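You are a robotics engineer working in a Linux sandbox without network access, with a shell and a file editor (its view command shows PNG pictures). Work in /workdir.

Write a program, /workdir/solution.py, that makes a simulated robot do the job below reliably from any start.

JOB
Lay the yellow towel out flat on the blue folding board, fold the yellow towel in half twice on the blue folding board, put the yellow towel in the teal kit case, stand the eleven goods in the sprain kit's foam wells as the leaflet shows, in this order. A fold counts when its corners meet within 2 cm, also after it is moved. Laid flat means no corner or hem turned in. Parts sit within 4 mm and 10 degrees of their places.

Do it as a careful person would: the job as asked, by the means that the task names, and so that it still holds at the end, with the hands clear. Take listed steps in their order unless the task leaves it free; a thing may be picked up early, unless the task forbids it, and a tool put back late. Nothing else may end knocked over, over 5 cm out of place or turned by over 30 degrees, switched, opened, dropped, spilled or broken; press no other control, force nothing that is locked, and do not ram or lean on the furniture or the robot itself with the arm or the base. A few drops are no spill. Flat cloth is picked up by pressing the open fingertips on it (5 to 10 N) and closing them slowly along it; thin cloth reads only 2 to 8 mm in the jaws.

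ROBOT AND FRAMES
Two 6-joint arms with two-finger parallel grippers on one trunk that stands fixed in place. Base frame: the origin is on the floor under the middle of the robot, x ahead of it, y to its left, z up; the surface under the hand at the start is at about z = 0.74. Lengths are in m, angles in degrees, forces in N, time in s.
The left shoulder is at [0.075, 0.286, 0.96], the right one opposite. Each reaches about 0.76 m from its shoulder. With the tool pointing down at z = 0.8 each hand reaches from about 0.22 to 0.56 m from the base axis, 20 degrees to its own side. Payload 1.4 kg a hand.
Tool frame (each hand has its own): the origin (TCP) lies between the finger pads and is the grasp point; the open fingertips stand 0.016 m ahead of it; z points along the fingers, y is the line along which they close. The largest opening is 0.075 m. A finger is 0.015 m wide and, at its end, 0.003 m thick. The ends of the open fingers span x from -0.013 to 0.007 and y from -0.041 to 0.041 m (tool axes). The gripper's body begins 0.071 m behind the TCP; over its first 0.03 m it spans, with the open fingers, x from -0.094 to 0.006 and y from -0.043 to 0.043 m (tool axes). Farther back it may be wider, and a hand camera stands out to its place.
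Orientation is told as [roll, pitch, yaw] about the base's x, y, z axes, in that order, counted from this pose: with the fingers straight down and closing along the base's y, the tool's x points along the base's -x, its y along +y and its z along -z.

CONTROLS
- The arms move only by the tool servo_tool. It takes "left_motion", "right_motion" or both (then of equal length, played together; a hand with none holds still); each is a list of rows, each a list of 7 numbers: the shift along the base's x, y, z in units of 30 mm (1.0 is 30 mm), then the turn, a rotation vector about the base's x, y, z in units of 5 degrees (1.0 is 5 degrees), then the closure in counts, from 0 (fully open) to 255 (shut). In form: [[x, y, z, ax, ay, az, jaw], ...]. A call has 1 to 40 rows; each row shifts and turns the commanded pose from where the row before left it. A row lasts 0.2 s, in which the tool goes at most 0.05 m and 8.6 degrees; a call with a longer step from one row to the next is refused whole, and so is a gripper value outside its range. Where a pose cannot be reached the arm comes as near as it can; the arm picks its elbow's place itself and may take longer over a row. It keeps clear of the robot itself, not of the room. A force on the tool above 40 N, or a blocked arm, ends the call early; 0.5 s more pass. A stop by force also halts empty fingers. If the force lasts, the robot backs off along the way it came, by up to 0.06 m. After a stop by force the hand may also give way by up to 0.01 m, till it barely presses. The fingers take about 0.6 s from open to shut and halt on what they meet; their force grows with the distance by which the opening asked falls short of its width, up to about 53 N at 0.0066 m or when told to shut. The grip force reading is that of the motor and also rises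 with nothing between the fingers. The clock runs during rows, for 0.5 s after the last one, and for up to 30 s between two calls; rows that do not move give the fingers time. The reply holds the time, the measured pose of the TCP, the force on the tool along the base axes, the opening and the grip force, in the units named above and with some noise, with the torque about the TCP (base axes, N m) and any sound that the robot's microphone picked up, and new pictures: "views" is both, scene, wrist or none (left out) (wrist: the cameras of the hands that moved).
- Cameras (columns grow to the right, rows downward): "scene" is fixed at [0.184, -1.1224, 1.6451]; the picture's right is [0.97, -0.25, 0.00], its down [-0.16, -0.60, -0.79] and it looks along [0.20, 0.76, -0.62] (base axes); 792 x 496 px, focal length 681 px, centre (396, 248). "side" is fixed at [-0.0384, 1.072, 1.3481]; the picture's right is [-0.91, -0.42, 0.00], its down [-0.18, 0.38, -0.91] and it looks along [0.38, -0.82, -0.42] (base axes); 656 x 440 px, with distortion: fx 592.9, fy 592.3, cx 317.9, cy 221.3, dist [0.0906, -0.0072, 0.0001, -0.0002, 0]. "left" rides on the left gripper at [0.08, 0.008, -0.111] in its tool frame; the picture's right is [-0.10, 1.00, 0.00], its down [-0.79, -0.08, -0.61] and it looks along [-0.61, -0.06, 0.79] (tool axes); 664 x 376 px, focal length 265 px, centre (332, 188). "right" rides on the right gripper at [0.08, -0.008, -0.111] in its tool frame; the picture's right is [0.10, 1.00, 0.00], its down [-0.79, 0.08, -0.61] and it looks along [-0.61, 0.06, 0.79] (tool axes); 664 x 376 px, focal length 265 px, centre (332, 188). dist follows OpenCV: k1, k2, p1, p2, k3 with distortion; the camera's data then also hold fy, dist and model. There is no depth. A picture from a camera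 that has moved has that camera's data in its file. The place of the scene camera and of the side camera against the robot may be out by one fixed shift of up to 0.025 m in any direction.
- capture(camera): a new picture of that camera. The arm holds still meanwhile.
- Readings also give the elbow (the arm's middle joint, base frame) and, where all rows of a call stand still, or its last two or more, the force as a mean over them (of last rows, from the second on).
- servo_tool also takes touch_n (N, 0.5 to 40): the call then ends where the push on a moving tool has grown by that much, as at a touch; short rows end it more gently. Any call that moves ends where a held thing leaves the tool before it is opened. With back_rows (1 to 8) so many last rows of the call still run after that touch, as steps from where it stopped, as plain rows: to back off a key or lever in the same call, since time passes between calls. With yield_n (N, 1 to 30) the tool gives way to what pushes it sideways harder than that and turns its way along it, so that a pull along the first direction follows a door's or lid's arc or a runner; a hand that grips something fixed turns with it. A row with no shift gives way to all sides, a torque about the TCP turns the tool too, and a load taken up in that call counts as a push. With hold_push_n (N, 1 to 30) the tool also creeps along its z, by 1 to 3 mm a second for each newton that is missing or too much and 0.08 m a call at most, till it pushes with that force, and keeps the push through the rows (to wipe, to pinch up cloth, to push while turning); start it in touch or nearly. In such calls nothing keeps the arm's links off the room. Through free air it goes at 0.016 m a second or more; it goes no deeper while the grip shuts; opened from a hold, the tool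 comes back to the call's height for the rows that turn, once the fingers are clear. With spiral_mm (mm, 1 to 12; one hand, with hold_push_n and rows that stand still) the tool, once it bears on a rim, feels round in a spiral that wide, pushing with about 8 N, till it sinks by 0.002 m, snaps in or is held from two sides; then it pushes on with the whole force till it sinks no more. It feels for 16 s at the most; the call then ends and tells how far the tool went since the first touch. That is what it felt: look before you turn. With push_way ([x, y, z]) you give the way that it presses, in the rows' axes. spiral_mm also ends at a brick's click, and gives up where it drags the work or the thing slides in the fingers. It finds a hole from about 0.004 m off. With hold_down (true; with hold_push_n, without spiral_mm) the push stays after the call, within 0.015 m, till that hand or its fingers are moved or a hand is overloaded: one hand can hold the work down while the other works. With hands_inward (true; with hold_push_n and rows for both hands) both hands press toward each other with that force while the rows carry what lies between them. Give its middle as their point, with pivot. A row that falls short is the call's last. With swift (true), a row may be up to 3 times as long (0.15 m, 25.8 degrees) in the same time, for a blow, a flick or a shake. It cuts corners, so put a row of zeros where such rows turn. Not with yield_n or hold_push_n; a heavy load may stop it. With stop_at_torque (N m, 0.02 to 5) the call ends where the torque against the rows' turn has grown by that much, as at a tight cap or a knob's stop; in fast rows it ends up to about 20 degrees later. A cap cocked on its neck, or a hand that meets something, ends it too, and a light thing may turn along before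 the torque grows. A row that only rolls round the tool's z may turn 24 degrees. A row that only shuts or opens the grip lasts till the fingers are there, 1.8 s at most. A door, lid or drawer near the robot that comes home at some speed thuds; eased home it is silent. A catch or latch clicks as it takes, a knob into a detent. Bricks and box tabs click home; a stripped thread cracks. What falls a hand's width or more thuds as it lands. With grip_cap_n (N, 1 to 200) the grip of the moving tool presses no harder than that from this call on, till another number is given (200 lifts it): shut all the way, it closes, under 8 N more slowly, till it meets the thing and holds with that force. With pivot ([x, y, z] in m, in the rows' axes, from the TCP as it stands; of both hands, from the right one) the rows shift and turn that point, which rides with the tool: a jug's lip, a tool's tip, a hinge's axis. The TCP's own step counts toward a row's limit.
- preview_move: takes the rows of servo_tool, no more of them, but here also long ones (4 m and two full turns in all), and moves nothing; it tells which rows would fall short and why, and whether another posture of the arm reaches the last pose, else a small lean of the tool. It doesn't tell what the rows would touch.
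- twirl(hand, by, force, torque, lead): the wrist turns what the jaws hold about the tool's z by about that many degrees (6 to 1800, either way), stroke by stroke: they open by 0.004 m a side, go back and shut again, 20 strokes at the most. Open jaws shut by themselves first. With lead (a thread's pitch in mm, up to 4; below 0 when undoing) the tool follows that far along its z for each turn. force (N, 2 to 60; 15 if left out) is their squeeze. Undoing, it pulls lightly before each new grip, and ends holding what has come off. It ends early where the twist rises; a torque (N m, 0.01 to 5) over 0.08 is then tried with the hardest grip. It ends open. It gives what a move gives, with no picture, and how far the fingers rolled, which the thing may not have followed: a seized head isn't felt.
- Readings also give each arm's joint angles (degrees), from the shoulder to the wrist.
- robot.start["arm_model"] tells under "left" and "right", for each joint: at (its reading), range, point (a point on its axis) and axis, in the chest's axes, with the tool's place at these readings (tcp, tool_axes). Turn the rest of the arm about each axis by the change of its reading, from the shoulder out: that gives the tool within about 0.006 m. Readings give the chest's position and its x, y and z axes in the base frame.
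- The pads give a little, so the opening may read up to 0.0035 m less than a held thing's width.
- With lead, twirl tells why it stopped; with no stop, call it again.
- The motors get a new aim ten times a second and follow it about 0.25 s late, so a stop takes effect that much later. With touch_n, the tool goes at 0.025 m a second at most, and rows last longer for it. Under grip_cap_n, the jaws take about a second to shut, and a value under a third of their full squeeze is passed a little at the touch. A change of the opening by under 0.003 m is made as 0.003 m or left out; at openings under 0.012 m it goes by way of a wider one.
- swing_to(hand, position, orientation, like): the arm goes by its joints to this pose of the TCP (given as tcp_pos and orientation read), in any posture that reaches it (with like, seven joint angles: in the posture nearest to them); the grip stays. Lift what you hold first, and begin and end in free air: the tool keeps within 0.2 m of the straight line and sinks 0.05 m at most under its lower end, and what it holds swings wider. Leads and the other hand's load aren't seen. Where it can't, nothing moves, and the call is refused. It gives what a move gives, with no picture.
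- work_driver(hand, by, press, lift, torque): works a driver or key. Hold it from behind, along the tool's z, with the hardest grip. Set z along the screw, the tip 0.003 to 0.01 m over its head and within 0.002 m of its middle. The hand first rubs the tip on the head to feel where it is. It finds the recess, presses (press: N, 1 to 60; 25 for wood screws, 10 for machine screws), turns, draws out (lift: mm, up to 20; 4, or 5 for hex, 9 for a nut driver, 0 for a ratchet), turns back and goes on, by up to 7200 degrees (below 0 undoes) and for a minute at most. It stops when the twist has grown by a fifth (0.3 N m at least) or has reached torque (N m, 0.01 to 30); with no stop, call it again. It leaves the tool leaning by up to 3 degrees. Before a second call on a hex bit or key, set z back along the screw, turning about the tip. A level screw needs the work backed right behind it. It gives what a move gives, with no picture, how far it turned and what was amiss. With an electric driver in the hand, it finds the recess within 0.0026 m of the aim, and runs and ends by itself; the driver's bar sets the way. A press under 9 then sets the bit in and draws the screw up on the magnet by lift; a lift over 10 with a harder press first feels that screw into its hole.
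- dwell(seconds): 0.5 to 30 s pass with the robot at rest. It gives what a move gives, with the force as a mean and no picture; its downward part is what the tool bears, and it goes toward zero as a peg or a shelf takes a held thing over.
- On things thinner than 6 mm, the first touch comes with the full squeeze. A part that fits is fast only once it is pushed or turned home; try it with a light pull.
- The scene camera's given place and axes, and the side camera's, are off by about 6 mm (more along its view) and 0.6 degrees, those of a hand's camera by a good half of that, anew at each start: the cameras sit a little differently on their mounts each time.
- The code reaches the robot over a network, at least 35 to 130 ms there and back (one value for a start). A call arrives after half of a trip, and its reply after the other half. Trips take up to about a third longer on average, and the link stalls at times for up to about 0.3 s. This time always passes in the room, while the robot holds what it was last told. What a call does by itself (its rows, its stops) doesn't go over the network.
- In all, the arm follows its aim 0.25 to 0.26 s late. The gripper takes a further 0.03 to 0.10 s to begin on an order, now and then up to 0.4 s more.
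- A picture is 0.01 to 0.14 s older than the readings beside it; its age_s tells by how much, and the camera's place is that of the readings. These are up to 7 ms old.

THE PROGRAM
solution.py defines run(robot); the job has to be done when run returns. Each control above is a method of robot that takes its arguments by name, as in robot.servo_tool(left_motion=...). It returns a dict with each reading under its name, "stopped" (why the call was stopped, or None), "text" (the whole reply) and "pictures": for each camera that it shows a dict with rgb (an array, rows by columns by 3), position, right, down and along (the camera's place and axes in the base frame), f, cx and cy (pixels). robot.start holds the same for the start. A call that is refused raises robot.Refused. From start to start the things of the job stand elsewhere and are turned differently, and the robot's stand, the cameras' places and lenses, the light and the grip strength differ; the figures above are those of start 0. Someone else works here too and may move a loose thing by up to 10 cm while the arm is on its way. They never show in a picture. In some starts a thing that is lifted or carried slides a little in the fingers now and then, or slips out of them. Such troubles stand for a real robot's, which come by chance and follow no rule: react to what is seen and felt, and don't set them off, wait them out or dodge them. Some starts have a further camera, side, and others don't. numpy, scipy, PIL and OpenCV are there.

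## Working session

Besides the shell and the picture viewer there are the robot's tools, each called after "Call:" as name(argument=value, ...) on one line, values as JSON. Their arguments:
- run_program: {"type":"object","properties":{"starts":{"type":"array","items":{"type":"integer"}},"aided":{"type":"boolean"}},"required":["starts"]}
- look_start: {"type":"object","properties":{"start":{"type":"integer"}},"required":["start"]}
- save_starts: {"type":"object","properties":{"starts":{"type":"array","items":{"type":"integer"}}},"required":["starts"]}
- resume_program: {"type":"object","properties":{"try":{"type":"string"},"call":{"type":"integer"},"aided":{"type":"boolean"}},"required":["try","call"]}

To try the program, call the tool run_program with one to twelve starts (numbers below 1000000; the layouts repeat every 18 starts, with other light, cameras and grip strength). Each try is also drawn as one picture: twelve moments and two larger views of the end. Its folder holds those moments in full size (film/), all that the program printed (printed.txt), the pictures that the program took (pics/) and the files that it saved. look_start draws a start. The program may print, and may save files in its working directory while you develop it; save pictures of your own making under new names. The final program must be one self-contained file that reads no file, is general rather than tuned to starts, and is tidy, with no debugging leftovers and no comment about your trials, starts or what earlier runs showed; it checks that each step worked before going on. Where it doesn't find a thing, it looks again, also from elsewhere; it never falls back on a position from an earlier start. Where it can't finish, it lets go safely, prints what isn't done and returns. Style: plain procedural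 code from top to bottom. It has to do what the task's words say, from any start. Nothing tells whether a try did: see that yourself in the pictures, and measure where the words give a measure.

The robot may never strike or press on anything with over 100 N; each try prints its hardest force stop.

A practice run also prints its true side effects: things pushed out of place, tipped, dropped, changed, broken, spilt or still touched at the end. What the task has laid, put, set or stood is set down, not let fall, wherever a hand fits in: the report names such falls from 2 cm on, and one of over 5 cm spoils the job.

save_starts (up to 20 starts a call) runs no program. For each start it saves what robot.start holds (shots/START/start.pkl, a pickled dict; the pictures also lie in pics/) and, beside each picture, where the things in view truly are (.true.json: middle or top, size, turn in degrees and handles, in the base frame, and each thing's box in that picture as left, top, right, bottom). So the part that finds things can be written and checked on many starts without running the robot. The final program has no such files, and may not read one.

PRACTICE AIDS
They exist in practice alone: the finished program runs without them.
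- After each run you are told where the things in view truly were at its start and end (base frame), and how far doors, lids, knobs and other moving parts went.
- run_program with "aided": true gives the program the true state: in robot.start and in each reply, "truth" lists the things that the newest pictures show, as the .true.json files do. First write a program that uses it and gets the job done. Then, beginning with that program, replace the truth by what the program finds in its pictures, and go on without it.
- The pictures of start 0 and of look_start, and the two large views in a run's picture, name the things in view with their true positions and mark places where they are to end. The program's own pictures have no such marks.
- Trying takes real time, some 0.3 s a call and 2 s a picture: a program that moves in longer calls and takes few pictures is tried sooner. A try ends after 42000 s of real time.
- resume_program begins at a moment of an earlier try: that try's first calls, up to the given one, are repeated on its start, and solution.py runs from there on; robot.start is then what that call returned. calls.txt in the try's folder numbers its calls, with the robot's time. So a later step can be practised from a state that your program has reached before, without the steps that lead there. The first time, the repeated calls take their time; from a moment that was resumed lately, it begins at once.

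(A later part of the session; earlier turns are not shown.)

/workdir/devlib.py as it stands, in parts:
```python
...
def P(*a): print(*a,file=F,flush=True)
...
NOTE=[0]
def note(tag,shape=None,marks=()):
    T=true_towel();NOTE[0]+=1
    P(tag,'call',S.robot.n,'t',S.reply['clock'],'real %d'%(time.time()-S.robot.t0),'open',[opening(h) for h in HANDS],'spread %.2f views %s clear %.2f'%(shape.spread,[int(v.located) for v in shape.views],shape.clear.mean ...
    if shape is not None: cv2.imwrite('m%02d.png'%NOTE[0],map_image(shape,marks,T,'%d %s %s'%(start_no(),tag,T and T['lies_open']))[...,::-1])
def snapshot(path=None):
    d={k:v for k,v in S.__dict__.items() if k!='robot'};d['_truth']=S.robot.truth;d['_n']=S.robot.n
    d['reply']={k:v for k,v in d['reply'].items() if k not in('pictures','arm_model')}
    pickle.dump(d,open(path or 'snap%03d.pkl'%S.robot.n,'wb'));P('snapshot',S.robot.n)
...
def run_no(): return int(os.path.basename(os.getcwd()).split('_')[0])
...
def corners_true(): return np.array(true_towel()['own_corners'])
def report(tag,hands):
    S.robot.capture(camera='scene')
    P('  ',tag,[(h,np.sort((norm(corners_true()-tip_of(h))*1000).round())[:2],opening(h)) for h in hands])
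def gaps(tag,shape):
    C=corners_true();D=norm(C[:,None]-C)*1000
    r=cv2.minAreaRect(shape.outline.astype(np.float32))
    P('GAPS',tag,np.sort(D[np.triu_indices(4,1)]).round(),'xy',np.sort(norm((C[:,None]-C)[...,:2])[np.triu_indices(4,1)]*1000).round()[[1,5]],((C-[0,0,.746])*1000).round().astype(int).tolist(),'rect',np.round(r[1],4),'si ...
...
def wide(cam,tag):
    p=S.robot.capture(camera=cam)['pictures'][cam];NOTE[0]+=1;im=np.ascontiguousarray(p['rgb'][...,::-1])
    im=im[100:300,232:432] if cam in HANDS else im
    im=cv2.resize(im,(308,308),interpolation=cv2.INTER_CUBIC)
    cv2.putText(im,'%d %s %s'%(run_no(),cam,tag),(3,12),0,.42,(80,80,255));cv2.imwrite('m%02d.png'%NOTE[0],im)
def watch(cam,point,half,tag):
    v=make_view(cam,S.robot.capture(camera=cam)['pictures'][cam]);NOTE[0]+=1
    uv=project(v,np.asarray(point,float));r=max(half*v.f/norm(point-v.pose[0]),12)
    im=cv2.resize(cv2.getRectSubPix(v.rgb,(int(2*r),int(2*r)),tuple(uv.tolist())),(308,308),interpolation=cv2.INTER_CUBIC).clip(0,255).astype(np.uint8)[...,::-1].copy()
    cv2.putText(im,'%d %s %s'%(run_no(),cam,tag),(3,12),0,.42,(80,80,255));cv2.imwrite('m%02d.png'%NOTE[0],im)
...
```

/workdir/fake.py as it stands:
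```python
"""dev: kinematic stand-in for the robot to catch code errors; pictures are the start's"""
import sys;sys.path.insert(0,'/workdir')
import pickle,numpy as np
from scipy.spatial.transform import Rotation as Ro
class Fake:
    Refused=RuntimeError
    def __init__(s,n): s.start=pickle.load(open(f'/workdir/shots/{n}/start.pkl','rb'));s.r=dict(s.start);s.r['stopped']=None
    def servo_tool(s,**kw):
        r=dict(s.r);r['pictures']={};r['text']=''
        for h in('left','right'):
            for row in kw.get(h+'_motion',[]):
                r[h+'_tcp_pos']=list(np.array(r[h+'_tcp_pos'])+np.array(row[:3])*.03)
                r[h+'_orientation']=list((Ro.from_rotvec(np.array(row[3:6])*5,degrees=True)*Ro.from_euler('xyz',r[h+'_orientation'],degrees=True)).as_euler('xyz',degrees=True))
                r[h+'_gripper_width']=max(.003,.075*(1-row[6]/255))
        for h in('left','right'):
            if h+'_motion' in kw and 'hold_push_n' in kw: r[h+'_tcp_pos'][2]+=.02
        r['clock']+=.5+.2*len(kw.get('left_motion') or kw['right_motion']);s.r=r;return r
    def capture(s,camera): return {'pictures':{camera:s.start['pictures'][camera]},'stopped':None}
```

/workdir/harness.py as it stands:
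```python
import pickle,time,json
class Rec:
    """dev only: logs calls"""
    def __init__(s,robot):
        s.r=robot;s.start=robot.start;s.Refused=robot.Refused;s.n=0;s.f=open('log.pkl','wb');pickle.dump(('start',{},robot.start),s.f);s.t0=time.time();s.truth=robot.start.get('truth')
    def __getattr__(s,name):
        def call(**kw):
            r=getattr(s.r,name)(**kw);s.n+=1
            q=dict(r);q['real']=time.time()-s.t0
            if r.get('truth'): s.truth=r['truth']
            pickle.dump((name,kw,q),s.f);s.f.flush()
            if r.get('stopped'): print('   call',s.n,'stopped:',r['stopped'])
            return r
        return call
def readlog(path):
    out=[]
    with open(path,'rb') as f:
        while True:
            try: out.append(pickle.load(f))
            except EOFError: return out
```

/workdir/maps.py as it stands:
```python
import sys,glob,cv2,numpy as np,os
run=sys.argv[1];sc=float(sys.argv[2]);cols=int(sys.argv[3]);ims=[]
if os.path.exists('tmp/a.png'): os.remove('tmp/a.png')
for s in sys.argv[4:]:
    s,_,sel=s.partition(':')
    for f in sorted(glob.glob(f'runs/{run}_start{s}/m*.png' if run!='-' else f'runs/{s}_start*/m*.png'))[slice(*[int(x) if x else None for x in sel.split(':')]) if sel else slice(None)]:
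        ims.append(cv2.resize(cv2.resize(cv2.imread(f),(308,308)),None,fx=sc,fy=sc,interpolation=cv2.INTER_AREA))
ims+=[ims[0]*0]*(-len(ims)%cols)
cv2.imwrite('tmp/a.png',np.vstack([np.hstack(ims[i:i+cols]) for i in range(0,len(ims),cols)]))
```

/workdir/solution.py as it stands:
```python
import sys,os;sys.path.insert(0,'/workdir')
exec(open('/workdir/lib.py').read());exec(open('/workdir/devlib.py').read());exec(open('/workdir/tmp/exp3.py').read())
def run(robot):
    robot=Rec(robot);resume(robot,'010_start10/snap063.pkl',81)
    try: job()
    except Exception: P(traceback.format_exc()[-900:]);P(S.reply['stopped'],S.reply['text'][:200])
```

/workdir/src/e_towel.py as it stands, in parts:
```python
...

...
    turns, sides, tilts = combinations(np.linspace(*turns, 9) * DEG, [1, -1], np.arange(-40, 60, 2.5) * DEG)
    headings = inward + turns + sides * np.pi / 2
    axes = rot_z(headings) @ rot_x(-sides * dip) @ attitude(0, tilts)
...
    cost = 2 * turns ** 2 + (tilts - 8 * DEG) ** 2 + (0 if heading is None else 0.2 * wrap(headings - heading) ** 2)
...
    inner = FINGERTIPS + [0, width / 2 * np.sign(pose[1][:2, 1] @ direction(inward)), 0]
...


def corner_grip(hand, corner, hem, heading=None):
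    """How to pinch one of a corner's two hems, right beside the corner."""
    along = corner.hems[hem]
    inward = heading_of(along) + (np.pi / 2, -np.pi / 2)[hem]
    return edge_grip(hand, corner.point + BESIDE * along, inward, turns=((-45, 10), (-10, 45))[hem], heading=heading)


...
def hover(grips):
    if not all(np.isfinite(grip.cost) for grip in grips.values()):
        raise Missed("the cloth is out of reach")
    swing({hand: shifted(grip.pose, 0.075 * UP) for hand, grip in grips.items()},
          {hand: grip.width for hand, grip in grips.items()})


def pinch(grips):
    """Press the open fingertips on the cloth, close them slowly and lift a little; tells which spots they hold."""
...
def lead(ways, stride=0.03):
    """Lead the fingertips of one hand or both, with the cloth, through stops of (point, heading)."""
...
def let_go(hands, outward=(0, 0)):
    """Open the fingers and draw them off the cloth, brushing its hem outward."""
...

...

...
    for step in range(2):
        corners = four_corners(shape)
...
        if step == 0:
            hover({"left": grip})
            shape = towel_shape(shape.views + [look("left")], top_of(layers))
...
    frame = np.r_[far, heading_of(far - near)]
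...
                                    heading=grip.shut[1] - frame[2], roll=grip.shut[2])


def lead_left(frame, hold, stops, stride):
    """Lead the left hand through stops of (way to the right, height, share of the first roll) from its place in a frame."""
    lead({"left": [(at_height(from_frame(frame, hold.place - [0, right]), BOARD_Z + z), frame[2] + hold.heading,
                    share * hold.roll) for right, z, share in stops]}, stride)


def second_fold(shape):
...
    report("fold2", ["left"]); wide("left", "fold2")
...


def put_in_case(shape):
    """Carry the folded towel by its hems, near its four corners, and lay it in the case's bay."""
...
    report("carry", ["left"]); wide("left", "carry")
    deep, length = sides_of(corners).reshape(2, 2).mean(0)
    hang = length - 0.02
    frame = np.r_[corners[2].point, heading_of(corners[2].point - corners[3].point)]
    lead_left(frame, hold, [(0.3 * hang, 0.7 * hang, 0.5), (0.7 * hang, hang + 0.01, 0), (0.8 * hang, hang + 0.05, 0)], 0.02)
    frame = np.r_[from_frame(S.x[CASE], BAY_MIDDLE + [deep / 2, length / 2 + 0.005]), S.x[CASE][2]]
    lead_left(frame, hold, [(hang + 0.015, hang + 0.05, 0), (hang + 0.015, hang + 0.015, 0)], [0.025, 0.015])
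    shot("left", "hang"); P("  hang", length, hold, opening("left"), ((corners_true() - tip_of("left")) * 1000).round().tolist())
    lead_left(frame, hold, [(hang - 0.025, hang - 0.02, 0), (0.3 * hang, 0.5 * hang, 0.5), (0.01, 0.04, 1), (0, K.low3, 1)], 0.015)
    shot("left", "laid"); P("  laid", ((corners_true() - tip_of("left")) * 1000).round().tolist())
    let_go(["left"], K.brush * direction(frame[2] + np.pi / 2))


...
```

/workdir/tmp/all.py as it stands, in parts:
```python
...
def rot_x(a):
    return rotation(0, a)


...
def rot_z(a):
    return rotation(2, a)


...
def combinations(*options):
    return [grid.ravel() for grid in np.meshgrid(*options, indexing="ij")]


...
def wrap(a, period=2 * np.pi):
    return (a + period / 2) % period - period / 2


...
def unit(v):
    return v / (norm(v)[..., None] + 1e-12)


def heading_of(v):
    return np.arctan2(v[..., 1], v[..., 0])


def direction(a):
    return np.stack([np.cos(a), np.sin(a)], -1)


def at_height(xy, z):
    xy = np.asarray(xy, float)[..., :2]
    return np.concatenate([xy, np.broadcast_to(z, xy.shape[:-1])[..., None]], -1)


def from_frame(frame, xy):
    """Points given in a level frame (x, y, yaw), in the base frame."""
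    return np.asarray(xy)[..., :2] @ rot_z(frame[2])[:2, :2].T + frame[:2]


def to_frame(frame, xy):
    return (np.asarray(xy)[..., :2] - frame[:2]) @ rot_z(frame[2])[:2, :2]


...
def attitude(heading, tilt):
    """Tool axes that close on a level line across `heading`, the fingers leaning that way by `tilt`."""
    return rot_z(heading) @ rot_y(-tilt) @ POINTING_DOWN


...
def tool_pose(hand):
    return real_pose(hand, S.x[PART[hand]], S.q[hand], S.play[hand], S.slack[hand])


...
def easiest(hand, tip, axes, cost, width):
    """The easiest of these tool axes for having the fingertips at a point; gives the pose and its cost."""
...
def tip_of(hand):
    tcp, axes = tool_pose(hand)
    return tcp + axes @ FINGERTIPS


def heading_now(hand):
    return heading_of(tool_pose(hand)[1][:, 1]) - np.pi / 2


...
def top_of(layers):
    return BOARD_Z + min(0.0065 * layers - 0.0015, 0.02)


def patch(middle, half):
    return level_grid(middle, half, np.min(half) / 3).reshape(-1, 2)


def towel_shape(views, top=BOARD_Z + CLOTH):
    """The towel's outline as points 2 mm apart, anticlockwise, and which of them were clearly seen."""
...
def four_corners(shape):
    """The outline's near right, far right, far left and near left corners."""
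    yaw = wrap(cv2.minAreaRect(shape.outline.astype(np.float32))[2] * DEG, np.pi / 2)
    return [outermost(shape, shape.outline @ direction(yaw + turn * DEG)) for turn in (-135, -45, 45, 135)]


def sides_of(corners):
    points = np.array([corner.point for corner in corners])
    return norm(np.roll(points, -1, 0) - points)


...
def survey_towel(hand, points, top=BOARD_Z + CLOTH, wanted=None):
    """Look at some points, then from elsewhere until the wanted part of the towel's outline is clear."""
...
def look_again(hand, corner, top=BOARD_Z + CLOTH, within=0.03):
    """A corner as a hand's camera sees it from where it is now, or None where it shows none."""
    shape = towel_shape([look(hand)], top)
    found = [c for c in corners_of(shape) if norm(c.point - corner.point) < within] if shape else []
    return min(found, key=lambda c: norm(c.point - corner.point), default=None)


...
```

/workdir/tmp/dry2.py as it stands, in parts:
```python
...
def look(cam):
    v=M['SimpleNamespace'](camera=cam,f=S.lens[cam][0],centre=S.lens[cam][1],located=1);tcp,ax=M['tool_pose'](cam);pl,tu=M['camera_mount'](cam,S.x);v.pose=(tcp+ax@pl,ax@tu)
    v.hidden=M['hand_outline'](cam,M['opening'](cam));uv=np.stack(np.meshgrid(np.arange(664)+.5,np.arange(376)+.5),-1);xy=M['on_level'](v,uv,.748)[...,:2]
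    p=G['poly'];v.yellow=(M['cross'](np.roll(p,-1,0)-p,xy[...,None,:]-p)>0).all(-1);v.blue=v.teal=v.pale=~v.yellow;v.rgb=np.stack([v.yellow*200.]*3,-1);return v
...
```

```bash
cd /workdir; cut -c1-250 runs/015_start10/dev.txt; python3 maps.py - 1 6 015
```

```text
GAPS 1 [  8.  10. 288. 291. 291. 294.] xy [  6. 294.] [[556, 174, 16], [556, 465, 13], [551, 462, 5], [554, 171, 9]] rect [0.141 0.296] sides [0.134 0.29  0.136 0.297]
   fold2 [('left', array([43., 55.]), 0.0046)]
free end call 93 t 253.0 real 202 open [0.0044, 0.075] spread 0.33 views [1] clear 0.70 (0.39, [[0.619, 0.415, 0.754], [0.549, 0.277, 0.885], [0.54, 0.272, 0.869], [0.539, 0.48, 0.749]])
frame [ 0.614  0.418 -0.374] namespace(place=array([-0.063, -0.026]), heading=np.float64(0.003283890622025828), roll=np.float64(-0.2426789563506095)) True
end [0.546 0.417] [0.547 0.411 0.767]
fold2 call 101 t 266.6 real 312 open [0.0748, 0.075] spread 0.26 views [1, 1] clear 1.00 (0.3, [[0.611, 0.418, 0.749], [0.61, 0.425, 0.753], [0.592, 0.405, 0.755], [0.529, 0.476, 0.749]])
GAPS 2 [  8.  24.  27.  95.  96. 100.] xy [ 23. 100.] [[611, 418, 3], [610, 425, 7], [592, 405, 9], [529, 476, 3]] rect [0.165 0.159] sides [0.158 0.139 0.123 0.156]
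snapshot 101
   carry [('left', array([47., 60.]), 0.0086)]
  hang 0.14835880401577706 namespace(place=array([-0.041, -0.036]), heading=np.float64(0.09379710843991279), roll=np.float64(-0.33711166803369946)) 0.0085 [[59.0, 17.0, 10.0], [63.0, 15.0, 15.0], [45.0, -5.0, 12.0], [11.0, 8.0, -53.0]]
  laid [[58.0, 24.0, -4.0], [66.0, 16.0, 1.0], [49.0, -3.0, 5.0], [-24.0, 52.0, -16.0]]
bay call 120 t 305.9 real 741 open [0.075, 0.075] spread 0.25 views [1, 1] clear 1.00 (0.26, [[0.473, 0.086, 0.747], [0.481, 0.095, 0.747], [0.462, 0.074, 0.753], [0.393, 0.103, 0.754]])
GAPS 3 [12. 17. 29. 75. 82. 89.] xy [16. 88.] [[473, 86, 1], [481, 95, 1], [462, 74, 7], [393, 103, 8]] rect [0.149 0.156] sides [0.16  0.141 0.112 0.156]
```

View /workdir/tmp/a.png

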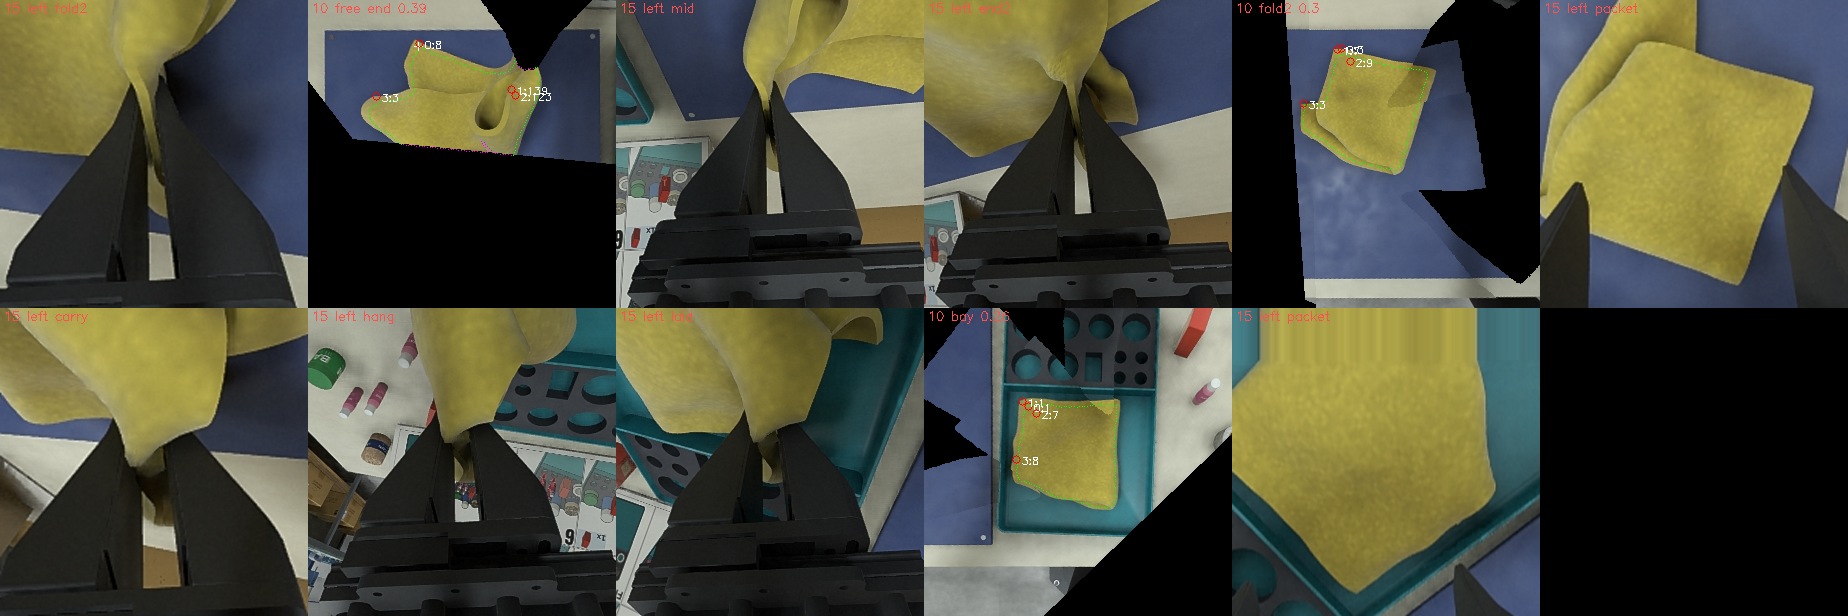

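```bash
cd /workdir
python3 - <<'EOF'
p='/workdir/src/e_towel.py';s=open(p).read()
a=s.index('def edge_grip');b=s.index('def corner_grip')
s=s[:a]+'''def edge_grip(hand, point, inward, width=0.039, outer=-0.007, turns=(-10, 10), heading=None, top=BOARD_Z + 0.003):
    """How to pinch the cloth at a point of its edge, with the outer finger this far within or outside that edge."""
    dip = np.arcsin(1.7 * (top - BOARD_Z) / width) if outer < 0 else 0.0
    turns, sides, tilts = combinations(np.linspace(*turns, 9) * DEG, [1, -1], np.arange(-40, 60, 2.5) * DEG)
    headings = inward + turns + sides * np.pi / 2
    axes = rot_z(headings) @ rot_x(-sides * dip) @ attitude(0, tilts)
    middles = point + (outer + width / 2) * direction(inward + turns)
    cost = 2 * turns ** 2 + (tilts - 8 * DEG) ** 2 + (0 if heading is None else 0.2 * wrap(headings - heading) ** 2)
    pose, cost = easiest(hand, at_height(middles, top), axes, cost, width)
    inner = FINGERTIPS + [0, width / 2 * np.sign(pose[1][:2, 1] @ direction(inward)), 0]
    return SimpleNamespace(pose=pose, cost=cost, width=width, pin=inner)


'''+s[b:]
s=s.replace("inward, 1, ((-45, 10), (-10, 45))[hem], heading)","inward, turns=((-45, 10), (-10, 45))[hem], heading=heading)")
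a=s.index('def pinch_left_side');b=s.index('def lead_left')
s=s[:a]+'''def pinch_side(shape, side, beside, layers, width, outer):
    """Pinch all layers on the left or the right side, some way from the far corner.

    Gives the corners and, in the frame of that corner and that side, the spot held and how the hand shut."""
    for step in range(2):
        corners = four_corners(shape)
        far, near = (corners[i].point for i in ((2, 3) if side > 0 else (1, 0)))
        grip = edge_grip("left", far + beside * unit(near - far), heading_of(near - far) + side * np.pi / 2, width, outer,
                         top=BOARD_Z + 0.003 * layers)
        if step == 0:
            hover({"left": grip})
            shape = towel_shape(shape.views + [look("left")], top_of(layers))
    spot = pinch({"left": grip})["left"]
    frame = np.r_[far, heading_of(far - near)]
    return corners, SimpleNamespace(spot=to_frame(frame, spot), place=to_frame(frame, grip.shut[0]),
                                    heading=grip.shut[1] - frame[2], roll=grip.shut[2])


'''+s[b:]
a=s.index('def second_fold');b=s.index('def put_in_case')
s=s[:a]+'''def second_fold(shape):
    """Fold the strip's right end onto its left end."""
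    corners, hold = pinch_side(shape, -1, K.beside2, 2, K.width2, K.outer2)
    report("fold2", ["left"]); wide("left", "fold2")
    start, far = tip_of("left")[:2], corners[2]
    way = heading_of(far.point - corners[3].point)
    headings = heading_now("left"), way + hold.heading
    for stops in (((0.15, 0.062), (0.32, 0.08), (0.5, 0.085)), ((0.68, 0.07), (0.82, 0.042), (0.92, K.low2 + 0.004), (1, K.low2))):
        end = from_frame(np.r_[far.point, way], hold.spot * [1, -1] + K.off2)
        lead({"left": [(at_height(start + share * (end - start), BOARD_Z + z), headings[0] + share * wrap(headings[1] - headings[0]),
                        -share * K.roll2 * np.sign(np.cos(headings[1]))) for share, z in stops]}, 0.018)
        if stops[-1][0] < 1:
            far = look_again("left", far, top_of(2), 0.045) or far
            P("goal", corners[2].point, far.point, hold, corners_true().tolist())
    P("end", end, tip_of("left"), tool_pose("left")[1][:, 2]); full("left", "end2")
    let_go(["left"], K.brush2 * direction(way + np.pi / 2))


'''+s[b:]
s=s.replace("corners, hold = pinch_left_side(shape, K.beside3, K.layers3)","corners, hold = pinch_side(shape, 1, K.beside3, 4, K.width3, K.outer3)")
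a=s.index('K = Simple')
s=s[:a]+'''K = SimpleNamespace(beside2=0.065, width2=0.05, outer2=0.009, off2=np.array([0.0, -0.004]), low2=0.02, roll2=25 * DEG, brush2=0.035,
                    brush=0.012, beside3=0.045, width3=0.07, outer3=0.012, low3=0.016)
'''
open(p,'w').write(s)
EOF
cat >> devlib.py <<'EOF'
def full(cam,tag):
    p=S.robot.capture(camera=cam)['pictures'][cam];NOTE[0]+=1;im=cv2.resize(np.ascontiguousarray(p['rgb'][:300,150:514,::-1]),(308,308),interpolation=cv2.INTER_AREA)
    cv2.putText(im,'%d %s %s'%(run_no(),cam,tag),(3,12),0,.42,(80,80,255));cv2.imwrite('m%02d.png'%NOTE[0],im)
EOF
cat > tmp/exp3.py <<'EOF'
def job():
    mid=np.array([.41,.315]);n=run_no()
    if n==17: K.roll2=0;K.brush2=.01;K.outer2=.002;K.beside2=.055
    if n==18: K.roll2=50*DEG;K.low2=.022
    shape=survey_towel('left',patch(mid+[.065,0],(.08,.16)),top_of(2));gaps('1',shape)
    second_fold(shape)
    shape=survey_towel('left',patch(mid+[.065,.075],.085),top_of(4));note('fold2',shape);gaps('2',shape);snapshot();watch('left',corners_true().mean(0)+[-.05,-.05,0],.11,'packet')
EOF
sed -i "s/G\['poly'\]\[2:,1\]=.315/G['poly'][:2,1]=.315/g" tmp/dry2.py; python3 tmp/dry2.py
```

```text
210.9 GAPS 1 [0. 0. 0. 0. 0. 0.] xy [0. 0.] [[0, 0, -746], [0, 0, -746], [0, 0, -746], [0, 0, -746]] rect [0.135 0.286] sides [0.133 0.285 0.134 0
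   fold2 [('left', array([954., 954.]), 0.003)]
goal [0.54  0.447] [0.537 0.455] namespace(spot=array([-0.095,  0.069]), place=array([-0.095,  0.044]), heading=np.float64(-0.00896312557739
end [0.437 0.389] [0.435 0.389 0.761] [ 0.099 -0.394 -0.914]
fold2 call 94 t 210.9 real 0 open [0.075, 0.075] spread 0.23 views [1] clear 1.00 (0, [[0.0, 0.0, 0.0], [0.0, 0.0, 0.0], [0.0, 0.0, 0.0], [0
GAPS 2 [0. 0. 0. 0. 0. 0.] xy [0. 0.] [[0, 0, -746], [0, 0, -746], [0, 0, -746], [0, 0, -746]] rect [0.139 0.143] sides [0.137 0.137 0.134 0
snapshot 94
```

Call:
resume_program(try="010_start10", call=81, aided=true)

```text
start 10: the program ran to its end; ended at 258 s after 20 calls; force stops 0; side effects: none; picture: runs/016_start10/film.png
truly, at the start (base frame, m): yellow towel middle [0.434, 0.375, 0.764], its own corners [[0.446, 0.458, 0.749], [0.378, 0.359, 0.748], [0.427, 0.231, 0.765], [0.513, 0.412, 0.75]], 40% lying open; blue folding board top [0.455, 0.35, 0.746], turned -90.0 degrees; teal kit case top [0.391, 0.009, 0.744], turned -92.0 degrees; teal kit case middle [0.453, 0.007, 0.752], turned -92.0 degrees; beige crepe bandage middle [0.329, -0.176, 0.765], turned -111.0 degrees; beige crepe bandage middle [0.737, -0.314, 0.765], turned -101.0 degrees; blue spray can middle [0.495, -0.386, 0.785], turned 24.0 degrees; green balm jar middle [0.537, -0.314, 0.76], turned -156.0 degrees; white strapping roll middle [0.42, -0.219, 0.752], turned -122.0 degrees; white strapping roll middle [0.343, -0.346, 0.752], turned 118.0 degrees; red plaster box middle [0.573, -0.155, 0.767], turned -109.0 degrees; pink saline vial middle [0.486, -0.174, 0.766], turned -161.0 degrees; pink saline vial middle [0.58, -0.253, 0.766], turned -77.0 degrees; pink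 saline vial middle [0.398, -0.281, 0.766], turned -13.0 degrees; pink saline vial middle [0.597, -0.301, 0.766], turned 36.0 degrees
truly, at the end (base frame, m): yellow towel middle [0.489, 0.381, 0.758], its own corners [[0.556, 0.44, 0.765], [0.563, 0.455, 0.756], [0.557, 0.454, 0.75], [0.559, 0.425, 0.765]], 27% lying open; blue folding board top [0.455, 0.35, 0.746], turned -90.0 degrees; teal kit case top [0.391, 0.009, 0.744], turned -92.0 degrees; teal kit case middle [0.453, 0.007, 0.752], turned -92.0 degrees; beige crepe bandage middle [0.329, -0.176, 0.765], turned -111.0 degrees; beige crepe bandage middle [0.737, -0.314, 0.765], turned -101.0 degrees; blue spray can middle [0.495, -0.386, 0.785], turned 24.0 degrees; green balm jar middle [0.537, -0.314, 0.76], turned -156.0 degrees; white strapping roll middle [0.42, -0.219, 0.752], turned -122.0 degrees; white strapping roll middle [0.343, -0.346, 0.752], turned 118.0 degrees; red plaster box middle [0.573, -0.155, 0.767], turned -109.0 degrees; pink saline vial middle [0.486, -0.174, 0.766], turned -161.0 degrees; pink saline vial middle [0.58, -0.253, 0.766], turned -77.0 degrees; pink saline vial middle [0.398, -0.281, 0.766], turned -13.0 degrees; pink saline vial middle [0.597, -0.301, 0.766], turned 36.0 degrees
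```

Call:
resume_program(try="010_start10", call=81, aided=true)

```text
start 10: the program ran to its end; ended at 264 s after 20 calls; force stops 0; side effects: none; picture: runs/017_start10/film.png
truly, at the start (base frame, m): yellow towel middle [0.434, 0.375, 0.764], its own corners [[0.446, 0.458, 0.749], [0.378, 0.359, 0.748], [0.427, 0.231, 0.765], [0.513, 0.412, 0.75]], 40% lying open; blue folding board top [0.455, 0.35, 0.746], turned -90.0 degrees; teal kit case top [0.391, 0.009, 0.744], turned -92.0 degrees; teal kit case middle [0.453, 0.007, 0.752], turned -92.0 degrees; beige crepe bandage middle [0.329, -0.176, 0.765], turned -111.0 degrees; beige crepe bandage middle [0.737, -0.314, 0.765], turned -101.0 degrees; blue spray can middle [0.495, -0.386, 0.785], turned 24.0 degrees; green balm jar middle [0.537, -0.314, 0.76], turned -156.0 degrees; white strapping roll middle [0.42, -0.219, 0.752], turned -122.0 degrees; white strapping roll middle [0.343, -0.346, 0.752], turned 118.0 degrees; red plaster box middle [0.573, -0.155, 0.767], turned -109.0 degrees; pink saline vial middle [0.486, -0.174, 0.766], turned -161.0 degrees; pink saline vial middle [0.58, -0.253, 0.766], turned -77.0 degrees; pink saline vial middle [0.398, -0.281, 0.766], turned -13.0 degrees; pink saline vial middle [0.597, -0.301, 0.766], turned 36.0 degrees
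truly, at the end (base frame, m): yellow towel middle [0.496, 0.391, 0.758], its own corners [[0.557, 0.462, 0.767], [0.562, 0.469, 0.755], [0.556, 0.467, 0.749], [0.558, 0.449, 0.767]], 27% lying open; blue folding board top [0.455, 0.35, 0.746], turned -90.0 degrees; teal kit case top [0.391, 0.009, 0.744], turned -92.0 degrees; teal kit case middle [0.453, 0.007, 0.752], turned -92.0 degrees; beige crepe bandage middle [0.329, -0.176, 0.765], turned -111.0 degrees; beige crepe bandage middle [0.737, -0.314, 0.765], turned -101.0 degrees; blue spray can middle [0.495, -0.386, 0.785], turned 24.0 degrees; green balm jar middle [0.537, -0.314, 0.76], turned -156.0 degrees; white strapping roll middle [0.42, -0.219, 0.752], turned -122.0 degrees; white strapping roll middle [0.343, -0.346, 0.752], turned 118.0 degrees; red plaster box middle [0.573, -0.155, 0.767], turned -109.0 degrees; pink saline vial middle [0.486, -0.174, 0.766], turned -161.0 degrees; pink saline vial middle [0.58, -0.253, 0.766], turned -77.0 degrees; pink saline vial middle [0.398, -0.281, 0.766], turned -13.0 degrees; pink saline vial middle [0.597, -0.301, 0.766], turned 36.0 degrees
```

Call:
resume_program(try="010_start10", call=81, aided=true)

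```text
start 10: the program ran to its end; ended at 265 s after 20 calls; force stops 0; side effects: none; picture: runs/018_start10/film.png
truly, at the start (base frame, m): yellow towel middle [0.434, 0.375, 0.764], its own corners [[0.446, 0.458, 0.749], [0.378, 0.359, 0.748], [0.427, 0.231, 0.765], [0.513, 0.412, 0.75]], 40% lying open; blue folding board top [0.455, 0.35, 0.746], turned -90.0 degrees; teal kit case top [0.391, 0.009, 0.744], turned -92.0 degrees; teal kit case middle [0.453, 0.007, 0.752], turned -92.0 degrees; beige crepe bandage middle [0.329, -0.176, 0.765], turned -111.0 degrees; beige crepe bandage middle [0.737, -0.314, 0.765], turned -101.0 degrees; blue spray can middle [0.495, -0.386, 0.785], turned 24.0 degrees; green balm jar middle [0.537, -0.314, 0.76], turned -156.0 degrees; white strapping roll middle [0.42, -0.219, 0.752], turned -122.0 degrees; white strapping roll middle [0.343, -0.346, 0.752], turned 118.0 degrees; red plaster box middle [0.573, -0.155, 0.767], turned -109.0 degrees; pink saline vial middle [0.486, -0.174, 0.766], turned -161.0 degrees; pink saline vial middle [0.58, -0.253, 0.766], turned -77.0 degrees; pink saline vial middle [0.398, -0.281, 0.766], turned -13.0 degrees; pink saline vial middle [0.597, -0.301, 0.766], turned 36.0 degrees
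truly, at the end (base frame, m): yellow towel middle [0.492, 0.361, 0.757], its own corners [[0.544, 0.393, 0.794], [0.563, 0.464, 0.759], [0.558, 0.464, 0.752], [0.565, 0.239, 0.749]], 37% lying open; blue folding board top [0.455, 0.35, 0.746], turned -90.0 degrees; teal kit case top [0.391, 0.009, 0.744], turned -92.0 degrees; teal kit case middle [0.453, 0.007, 0.752], turned -92.0 degrees; beige crepe bandage middle [0.329, -0.176, 0.765], turned -111.0 degrees; beige crepe bandage middle [0.737, -0.314, 0.765], turned -101.0 degrees; blue spray can middle [0.495, -0.386, 0.785], turned 24.0 degrees; green balm jar middle [0.537, -0.314, 0.76], turned -156.0 degrees; white strapping roll middle [0.42, -0.219, 0.752], turned -122.0 degrees; white strapping roll middle [0.343, -0.346, 0.752], turned 118.0 degrees; red plaster box middle [0.573, -0.155, 0.767], turned -109.0 degrees; pink saline vial middle [0.486, -0.174, 0.766], turned -161.0 degrees; pink saline vial middle [0.58, -0.253, 0.766], turned -77.0 degrees; pink saline vial middle [0.398, -0.281, 0.766], turned -13.0 degrees; pink saline vial middle [0.597, -0.301, 0.766], turned 36.0 degrees
```

```bash
cd /workdir; for r in 016 017 018; do grep -v -e "^GAPS 1" -e snapshot -e " call " runs/${r}_start10/dev.txt | sed 's/np.float64//g; s/namespace//' | cut -c1-330; done; python3 maps.py - 1 4 016 017 018
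```

```text
   fold2 [('left', array([63., 68.]), 0.008)]
goal [0.555 0.466] [0.555 0.451] (spot=array([-0.074,  0.059]), place=array([-0.074,  0.035]), heading=(-0.001493272326971322), roll=(0.01239669946824019)) [[0.55, 0.283, 0.839], [0.554, 0.449, 0.759], [0.549, 0.448, 0.751], [0.52, 0.27, 0.793]]
end [0.481 0.388] [0.481 0.382 0.771] [ 0.14  -0.41  -0.901]
GAPS 2 [ 9. 15. 19. 21. 32. 33.] xy [14. 30.] [[556, 440, 19], [563, 455, 10], [557, 454, 4], [559, 425, 19]] rect [0.154 0.135] sides [0.132 0.154 0.13  0.142]
   fold2 [('left', array([56., 59.]), 0.0082)]
goal [0.557 0.465] [0.558 0.453] (spot=array([-0.063,  0.052]), place=array([-0.063,  0.028]), heading=(-0.006963978645243729), roll=(0.011362389148480836)) [[0.552, 0.294, 0.846], [0.557, 0.452, 0.759], [0.552, 0.451, 0.751], [0.548, 0.291, 0.829]]
end [0.495 0.398] [0.498 0.397 0.774] [ 0.168  0.042 -0.985]
GAPS 2 [ 9. 13. 15. 19. 24. 26.] xy [ 6. 20.] [[557, 462, 21], [562, 469, 9], [556, 467, 3], [558, 449, 21]] rect [0.138 0.151] sides [0.139 0.15  0.131 0.142]
   fold2 [('left', array([65., 83.]), 0.0038)]
goal [0.558 0.466] [0.556 0.457] (spot=array([-0.073,  0.059]), place=array([-0.073,  0.033]), heading=(-0.00565009859867829), roll=(0.006002336937343322)) [[0.551, 0.287, 0.843], [0.555, 0.456, 0.759], [0.55, 0.454, 0.752], [0.558, 0.174, 0.767]]
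end [0.483 0.394] [0.48  0.387 0.767] [ 0.22  -0.731 -0.645]
GAPS 2 [  9.  81.  84. 162. 225. 225.] xy [ 72. 225.] [[544, 393, 48], [563, 464, 13], [558, 464, 6], [565, 239, 3]] rect [0.141 0.248] sides [0.158 0.219 0.134 0.164]
```

View /workdir/tmp/a.png

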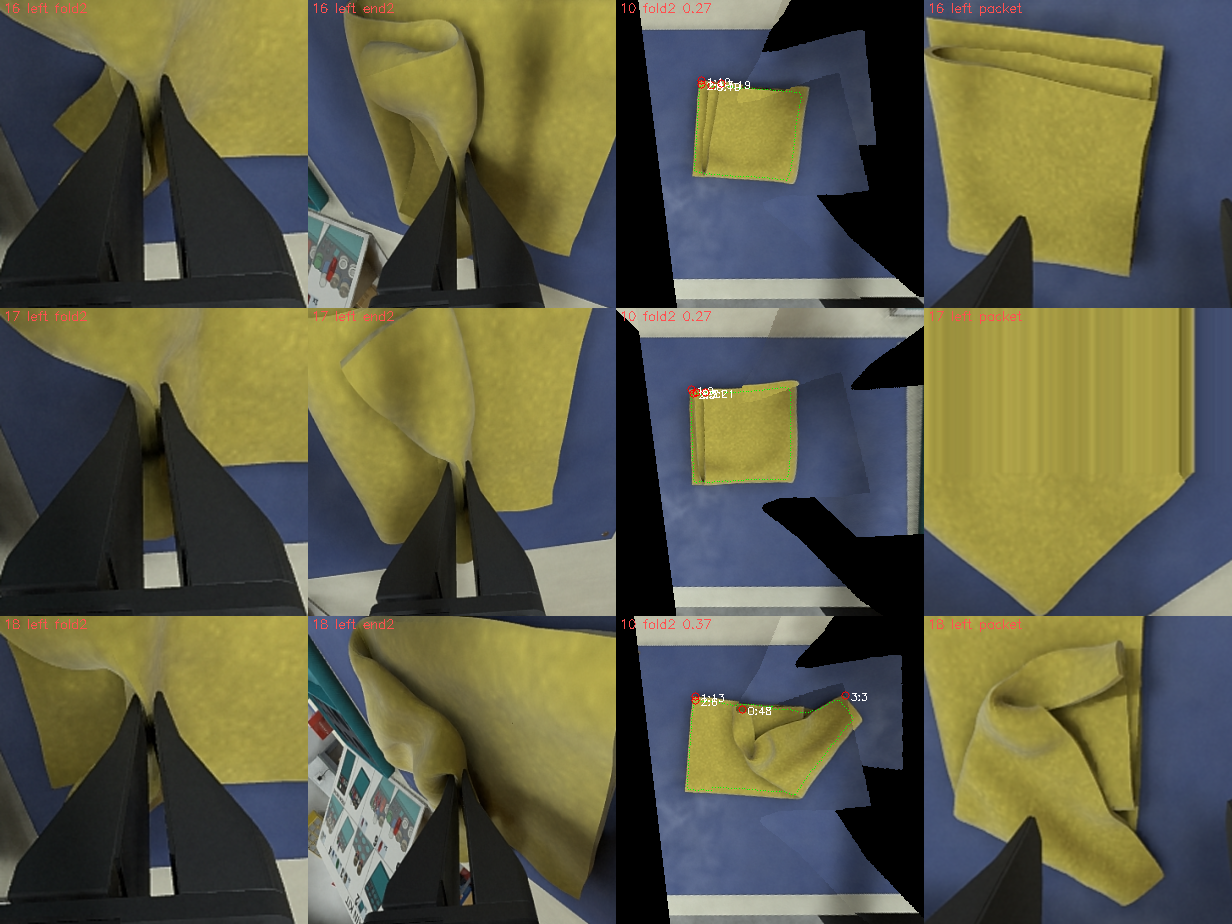

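```bash
cd /workdir
python3 - <<'EOF'
p='/workdir/src/e_towel.py';s=open(p).read()
s=s.replace("dip = np.arcsin(1.7 * (top - BOARD_Z) / width) if outer < 0 else 0.0","dip = np.arcsin((0.0022 + 0.73 * (top - BOARD_Z)) / width) if outer < 0 else 0.0")
s=s.replace("for stops in (((0.15, 0.062), (0.32, 0.08), (0.5, 0.085)), ((0.68, 0.07), (0.82, 0.042), (0.92, K.low2 + 0.004), (1, K.low2))):",
"high = sides_of(corners)[1] / 2 - hold.spot[1] + K.peak2\n    for stops in (((0.15, 0.7 * high), (0.32, 0.93 * high), (0.52, high)), ((0.7, 0.88 * high), (0.87, 0.58 * high), (0.96, K.low2 + 0.012), (1, K.low2))):")
s=s.replace('''full("left", "end2")''','''full("left", "end2"); P(corners_true().tolist())''')
a=s.index('K = Simple')
s=s[:a]+'''K = SimpleNamespace(beside2=0.055, width2=0.055, outer2=-0.003, off2=np.array([0.0, 0.0]), low2=0.022, roll2=0, brush2=0.01, peak2=0.005,
                    brush=0.012, beside3=0.045, width3=0.07, outer3=-0.003, low3=0.016)
'''
open(p,'w').write(s)
EOF
cat > tmp/exp3.py <<'EOF'
def job():
    mid=np.array([.41,.315]);n=run_no()
    if n==20: K.peak2=.02;K.width3=.058;K.beside3=.035
    shape=survey_towel('left',patch(mid+[.065,0],(.08,.16)),top_of(2));gaps('1',shape)
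    second_fold(shape)
    shape=survey_towel('left',patch(mid+[.065,.075],.085),top_of(4));note('fold2',shape);gaps('2',shape);snapshot()
    put_in_case(shape)
    shape=survey_towel('left',patch(from_frame(S.x[CASE],BAY_MIDDLE),.1),top_of(4));note('bay',shape);gaps('3',shape)
EOF
python3 tmp/dry2.py | tail -3
```

```text
bay call 112 t 244.7 real 2 open [0.075, 0.075] spread 0.23 views [1, 1, 1, 1] clear 1.00 (0, [[0.0, 0.0, 0.0], [0.0, 0.0, 0.0], [0.0, 0.0, 
GAPS 3 [0. 0. 0. 0. 0. 0.] xy [0. 0.] [[0, 0, -746], [0, 0, -746], [0, 0, -746], [0, 0, -746]] rect [0.133 0.139] sides [0.132 0.137 0.132 0
```

Call:
resume_program(try="010_start10", call=81, aided=true)

```text
start 10: the program ran to its end; ended at 292 s after 37 calls; force stops 0; side effects: none; picture: runs/019_start10/film.png
truly, at the start (base frame, m): yellow towel middle [0.434, 0.375, 0.764], its own corners [[0.446, 0.458, 0.749], [0.378, 0.359, 0.748], [0.427, 0.231, 0.765], [0.513, 0.412, 0.75]], 40% lying open; blue folding board top [0.455, 0.35, 0.746], turned -90.0 degrees; teal kit case top [0.391, 0.009, 0.744], turned -92.0 degrees; teal kit case middle [0.453, 0.007, 0.752], turned -92.0 degrees; beige crepe bandage middle [0.329, -0.176, 0.765], turned -111.0 degrees; beige crepe bandage middle [0.737, -0.314, 0.765], turned -101.0 degrees; blue spray can middle [0.495, -0.386, 0.785], turned 24.0 degrees; green balm jar middle [0.537, -0.314, 0.76], turned -156.0 degrees; white strapping roll middle [0.42, -0.219, 0.752], turned -122.0 degrees; white strapping roll middle [0.343, -0.346, 0.752], turned 118.0 degrees; red plaster box middle [0.573, -0.155, 0.767], turned -109.0 degrees; pink saline vial middle [0.486, -0.174, 0.766], turned -161.0 degrees; pink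 saline vial middle [0.58, -0.253, 0.766], turned -77.0 degrees; pink saline vial middle [0.398, -0.281, 0.766], turned -13.0 degrees; pink saline vial middle [0.597, -0.301, 0.766], turned 36.0 degrees
truly, at the end (base frame, m): yellow towel middle [0.392, 0.017, 0.758], its own corners [[0.441, 0.101, 0.751], [0.458, 0.09, 0.748], [0.461, 0.077, 0.747], [0.446, 0.086, 0.761]], 27% lying open; blue folding board top [0.455, 0.35, 0.746], turned -90.0 degrees; teal kit case top [0.391, 0.009, 0.744], turned -92.0 degrees; teal kit case middle [0.453, 0.007, 0.752], turned -92.0 degrees; beige crepe bandage middle [0.329, -0.176, 0.765], turned -111.0 degrees; beige crepe bandage middle [0.737, -0.314, 0.765], turned -101.0 degrees; blue spray can middle [0.495, -0.386, 0.785], turned 24.0 degrees; green balm jar middle [0.537, -0.314, 0.76], turned -156.0 degrees; white strapping roll middle [0.42, -0.219, 0.752], turned -122.0 degrees; white strapping roll middle [0.343, -0.346, 0.752], turned 118.0 degrees; red plaster box middle [0.573, -0.155, 0.767], turned -109.0 degrees; pink saline vial middle [0.486, -0.174, 0.766], turned -161.0 degrees; pink saline vial middle [0.58, -0.253, 0.766], turned -77.0 degrees; pink saline vial middle [0.398, -0.281, 0.766], turned -13.0 degrees; pink saline vial middle [0.597, -0.301, 0.766], turned 36.0 degrees; leaflet middle [0.771, -0.051, 0.873], turned -91.0 degrees
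```

Call:
resume_program(try="010_start10", call=81, aided=true)

```text
start 10: the program ran to its end; ended at 297 s after 38 calls; force stops 0; side effects: none; picture: runs/020_start10/film.png
truly, at the start (base frame, m): yellow towel middle [0.434, 0.375, 0.764], its own corners [[0.446, 0.458, 0.749], [0.378, 0.359, 0.748], [0.427, 0.231, 0.765], [0.513, 0.412, 0.75]], 40% lying open; blue folding board top [0.455, 0.35, 0.746], turned -90.0 degrees; teal kit case top [0.391, 0.009, 0.744], turned -92.0 degrees; teal kit case middle [0.453, 0.007, 0.752], turned -92.0 degrees; beige crepe bandage middle [0.329, -0.176, 0.765], turned -111.0 degrees; beige crepe bandage middle [0.737, -0.314, 0.765], turned -101.0 degrees; blue spray can middle [0.495, -0.386, 0.785], turned 24.0 degrees; green balm jar middle [0.537, -0.314, 0.76], turned -156.0 degrees; white strapping roll middle [0.42, -0.219, 0.752], turned -122.0 degrees; white strapping roll middle [0.343, -0.346, 0.752], turned 118.0 degrees; red plaster box middle [0.573, -0.155, 0.767], turned -109.0 degrees; pink saline vial middle [0.486, -0.174, 0.766], turned -161.0 degrees; pink saline vial middle [0.58, -0.253, 0.766], turned -77.0 degrees; pink saline vial middle [0.398, -0.281, 0.766], turned -13.0 degrees; pink saline vial middle [0.597, -0.301, 0.766], turned 36.0 degrees
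truly, at the end (base frame, m): yellow towel middle [0.395, 0.007, 0.76], its own corners [[0.439, 0.094, 0.757], [0.459, 0.085, 0.753], [0.452, 0.084, 0.747], [0.44, 0.011, 0.782]], 26% lying open; blue folding board top [0.455, 0.35, 0.746], turned -90.0 degrees; teal kit case top [0.391, 0.009, 0.744], turned -92.0 degrees; teal kit case middle [0.453, 0.007, 0.752], turned -92.0 degrees; beige crepe bandage middle [0.329, -0.176, 0.765], turned -111.0 degrees; beige crepe bandage middle [0.737, -0.314, 0.765], turned -101.0 degrees; blue spray can middle [0.495, -0.386, 0.785], turned 24.0 degrees; green balm jar middle [0.537, -0.314, 0.76], turned -156.0 degrees; white strapping roll middle [0.42, -0.219, 0.752], turned -122.0 degrees; white strapping roll middle [0.343, -0.346, 0.752], turned 118.0 degrees; red plaster box middle [0.573, -0.155, 0.767], turned -109.0 degrees; pink saline vial middle [0.486, -0.174, 0.766], turned -161.0 degrees; pink saline vial middle [0.58, -0.253, 0.766], turned -77.0 degrees; pink saline vial middle [0.398, -0.281, 0.766], turned -13.0 degrees; pink saline vial middle [0.597, -0.301, 0.766], turned 36.0 degrees; leaflet middle [0.771, -0.051, 0.873], turned -91.0 degrees
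   call 105 stopped: stopped in row 7 (left hand): the held thing left the tool; the commanded pose is now the measured one
```

```bash
cd /workdir; for r in 019 020; do grep -v -e "^GAPS 1" -e snapshot -e " call " runs/${r}_start10/dev.txt | sed 's/np.float64//g; s/namespace//' | cut -c1-330; done; python3 maps.py - 0.85 7 019 020
```

```text
   fold2 [('left', array([52., 56.]), 0.0072)]
goal [0.557 0.466] [0.558 0.451] (spot=array([-0.061,  0.053]), place=array([-0.062,  0.028]), heading=(-0.006739261187674091), roll=(0.13830358612717136)) [[0.55, 0.302, 0.853], [0.558, 0.449, 0.759], [0.552, 0.447, 0.752], [0.543, 0.293, 0.839]]
end [0.497 0.398] [0.491 0.398 0.772] [ 0.141  0.042 -0.989]
[[0.547, 0.382, 0.783], [0.559, 0.45, 0.758], [0.553, 0.449, 0.751], [0.54, 0.37, 0.776]]
GAPS 2 [ 9. 13. 17. 19. 20. 23.] xy [ 7. 17.] [[545, 459, 21], [559, 450, 10], [553, 448, 3], [546, 446, 21]] rect [0.144 0.152] sides [0.137 0.146 0.144 0.136]
   carry [('left', array([40., 50.]), 0.0131)]
  hang 0.1436159099945737 (spot=array([-0.048, -0.07 ]), place=array([-0.048, -0.047]), heading=(0.00851202648411209), roll=(-0.22946580528914248)) 0.0128 [[39.0, 13.0, 6.0], [53.0, 14.0, 13.0], [50.0, 7.0, 5.0], [34.0, 14.0, 36.0]]
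  laid [[42.0, 12.0, 2.0], [56.0, 14.0, 7.0], [53.0, 6.0, -2.0], [42.0, 14.0, 32.0]]
GAPS 3 [13. 18. 19. 20. 22. 31.] xy [13. 31.] [[441, 101, 5], [458, 90, 2], [461, 77, 1], [446, 86, 15]] rect [0.135 0.155] sides [0.135 0.134 0.13  0.135]
   fold2 [('left', array([54., 58.]), 0.0076)]
goal [0.557 0.466] [0.558 0.454] (spot=array([-0.062,  0.052]), place=array([-0.063,  0.028]), heading=(-0.007343429287619094), roll=(0.14678557407504553)) [[0.552, 0.302, 0.874], [0.558, 0.452, 0.759], [0.552, 0.45, 0.752], [0.545, 0.293, 0.86]]
end [0.495 0.401] [0.487 0.4   0.769] [ 0.131  0.043 -0.991]
[[0.544, 0.383, 0.779], [0.558, 0.452, 0.758], [0.553, 0.45, 0.751], [0.537, 0.372, 0.775]]
GAPS 2 [ 9. 23. 24. 79. 80. 80.] xy [16. 73.] [[542, 458, 22], [559, 448, 11], [553, 446, 4], [537, 385, 54]] rect [0.143 0.152] sides [0.135 0.136 0.133 0.138]
   carry [('left', array([21., 34.]), 0.0143)]
  hang 0.14084087192457473 (spot=array([-0.037, -0.057]), place=array([-0.037, -0.038]), heading=(-0.0038855261213767145), roll=(-0.24809887802269703)) 0.0139 [[22.0, 9.0, -5.0], [40.0, 17.0, 3.0], [37.0, 9.0, -6.0], [27.0, -22.0, 3.0]]
  laid [[21.0, 9.0, -8.0], [39.0, 18.0, -3.0], [35.0, 10.0, -11.0], [26.0, -21.0, 5.0]]
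GAPS 3 [ 9. 19. 22. 82. 82. 87.] xy [16. 83.] [[439, 94, 11], [459, 85, 7], [452, 84, 1], [440, 11, 36]] rect [0.14  0.152] sides [0.136 0.133 0.132 0.138]
```

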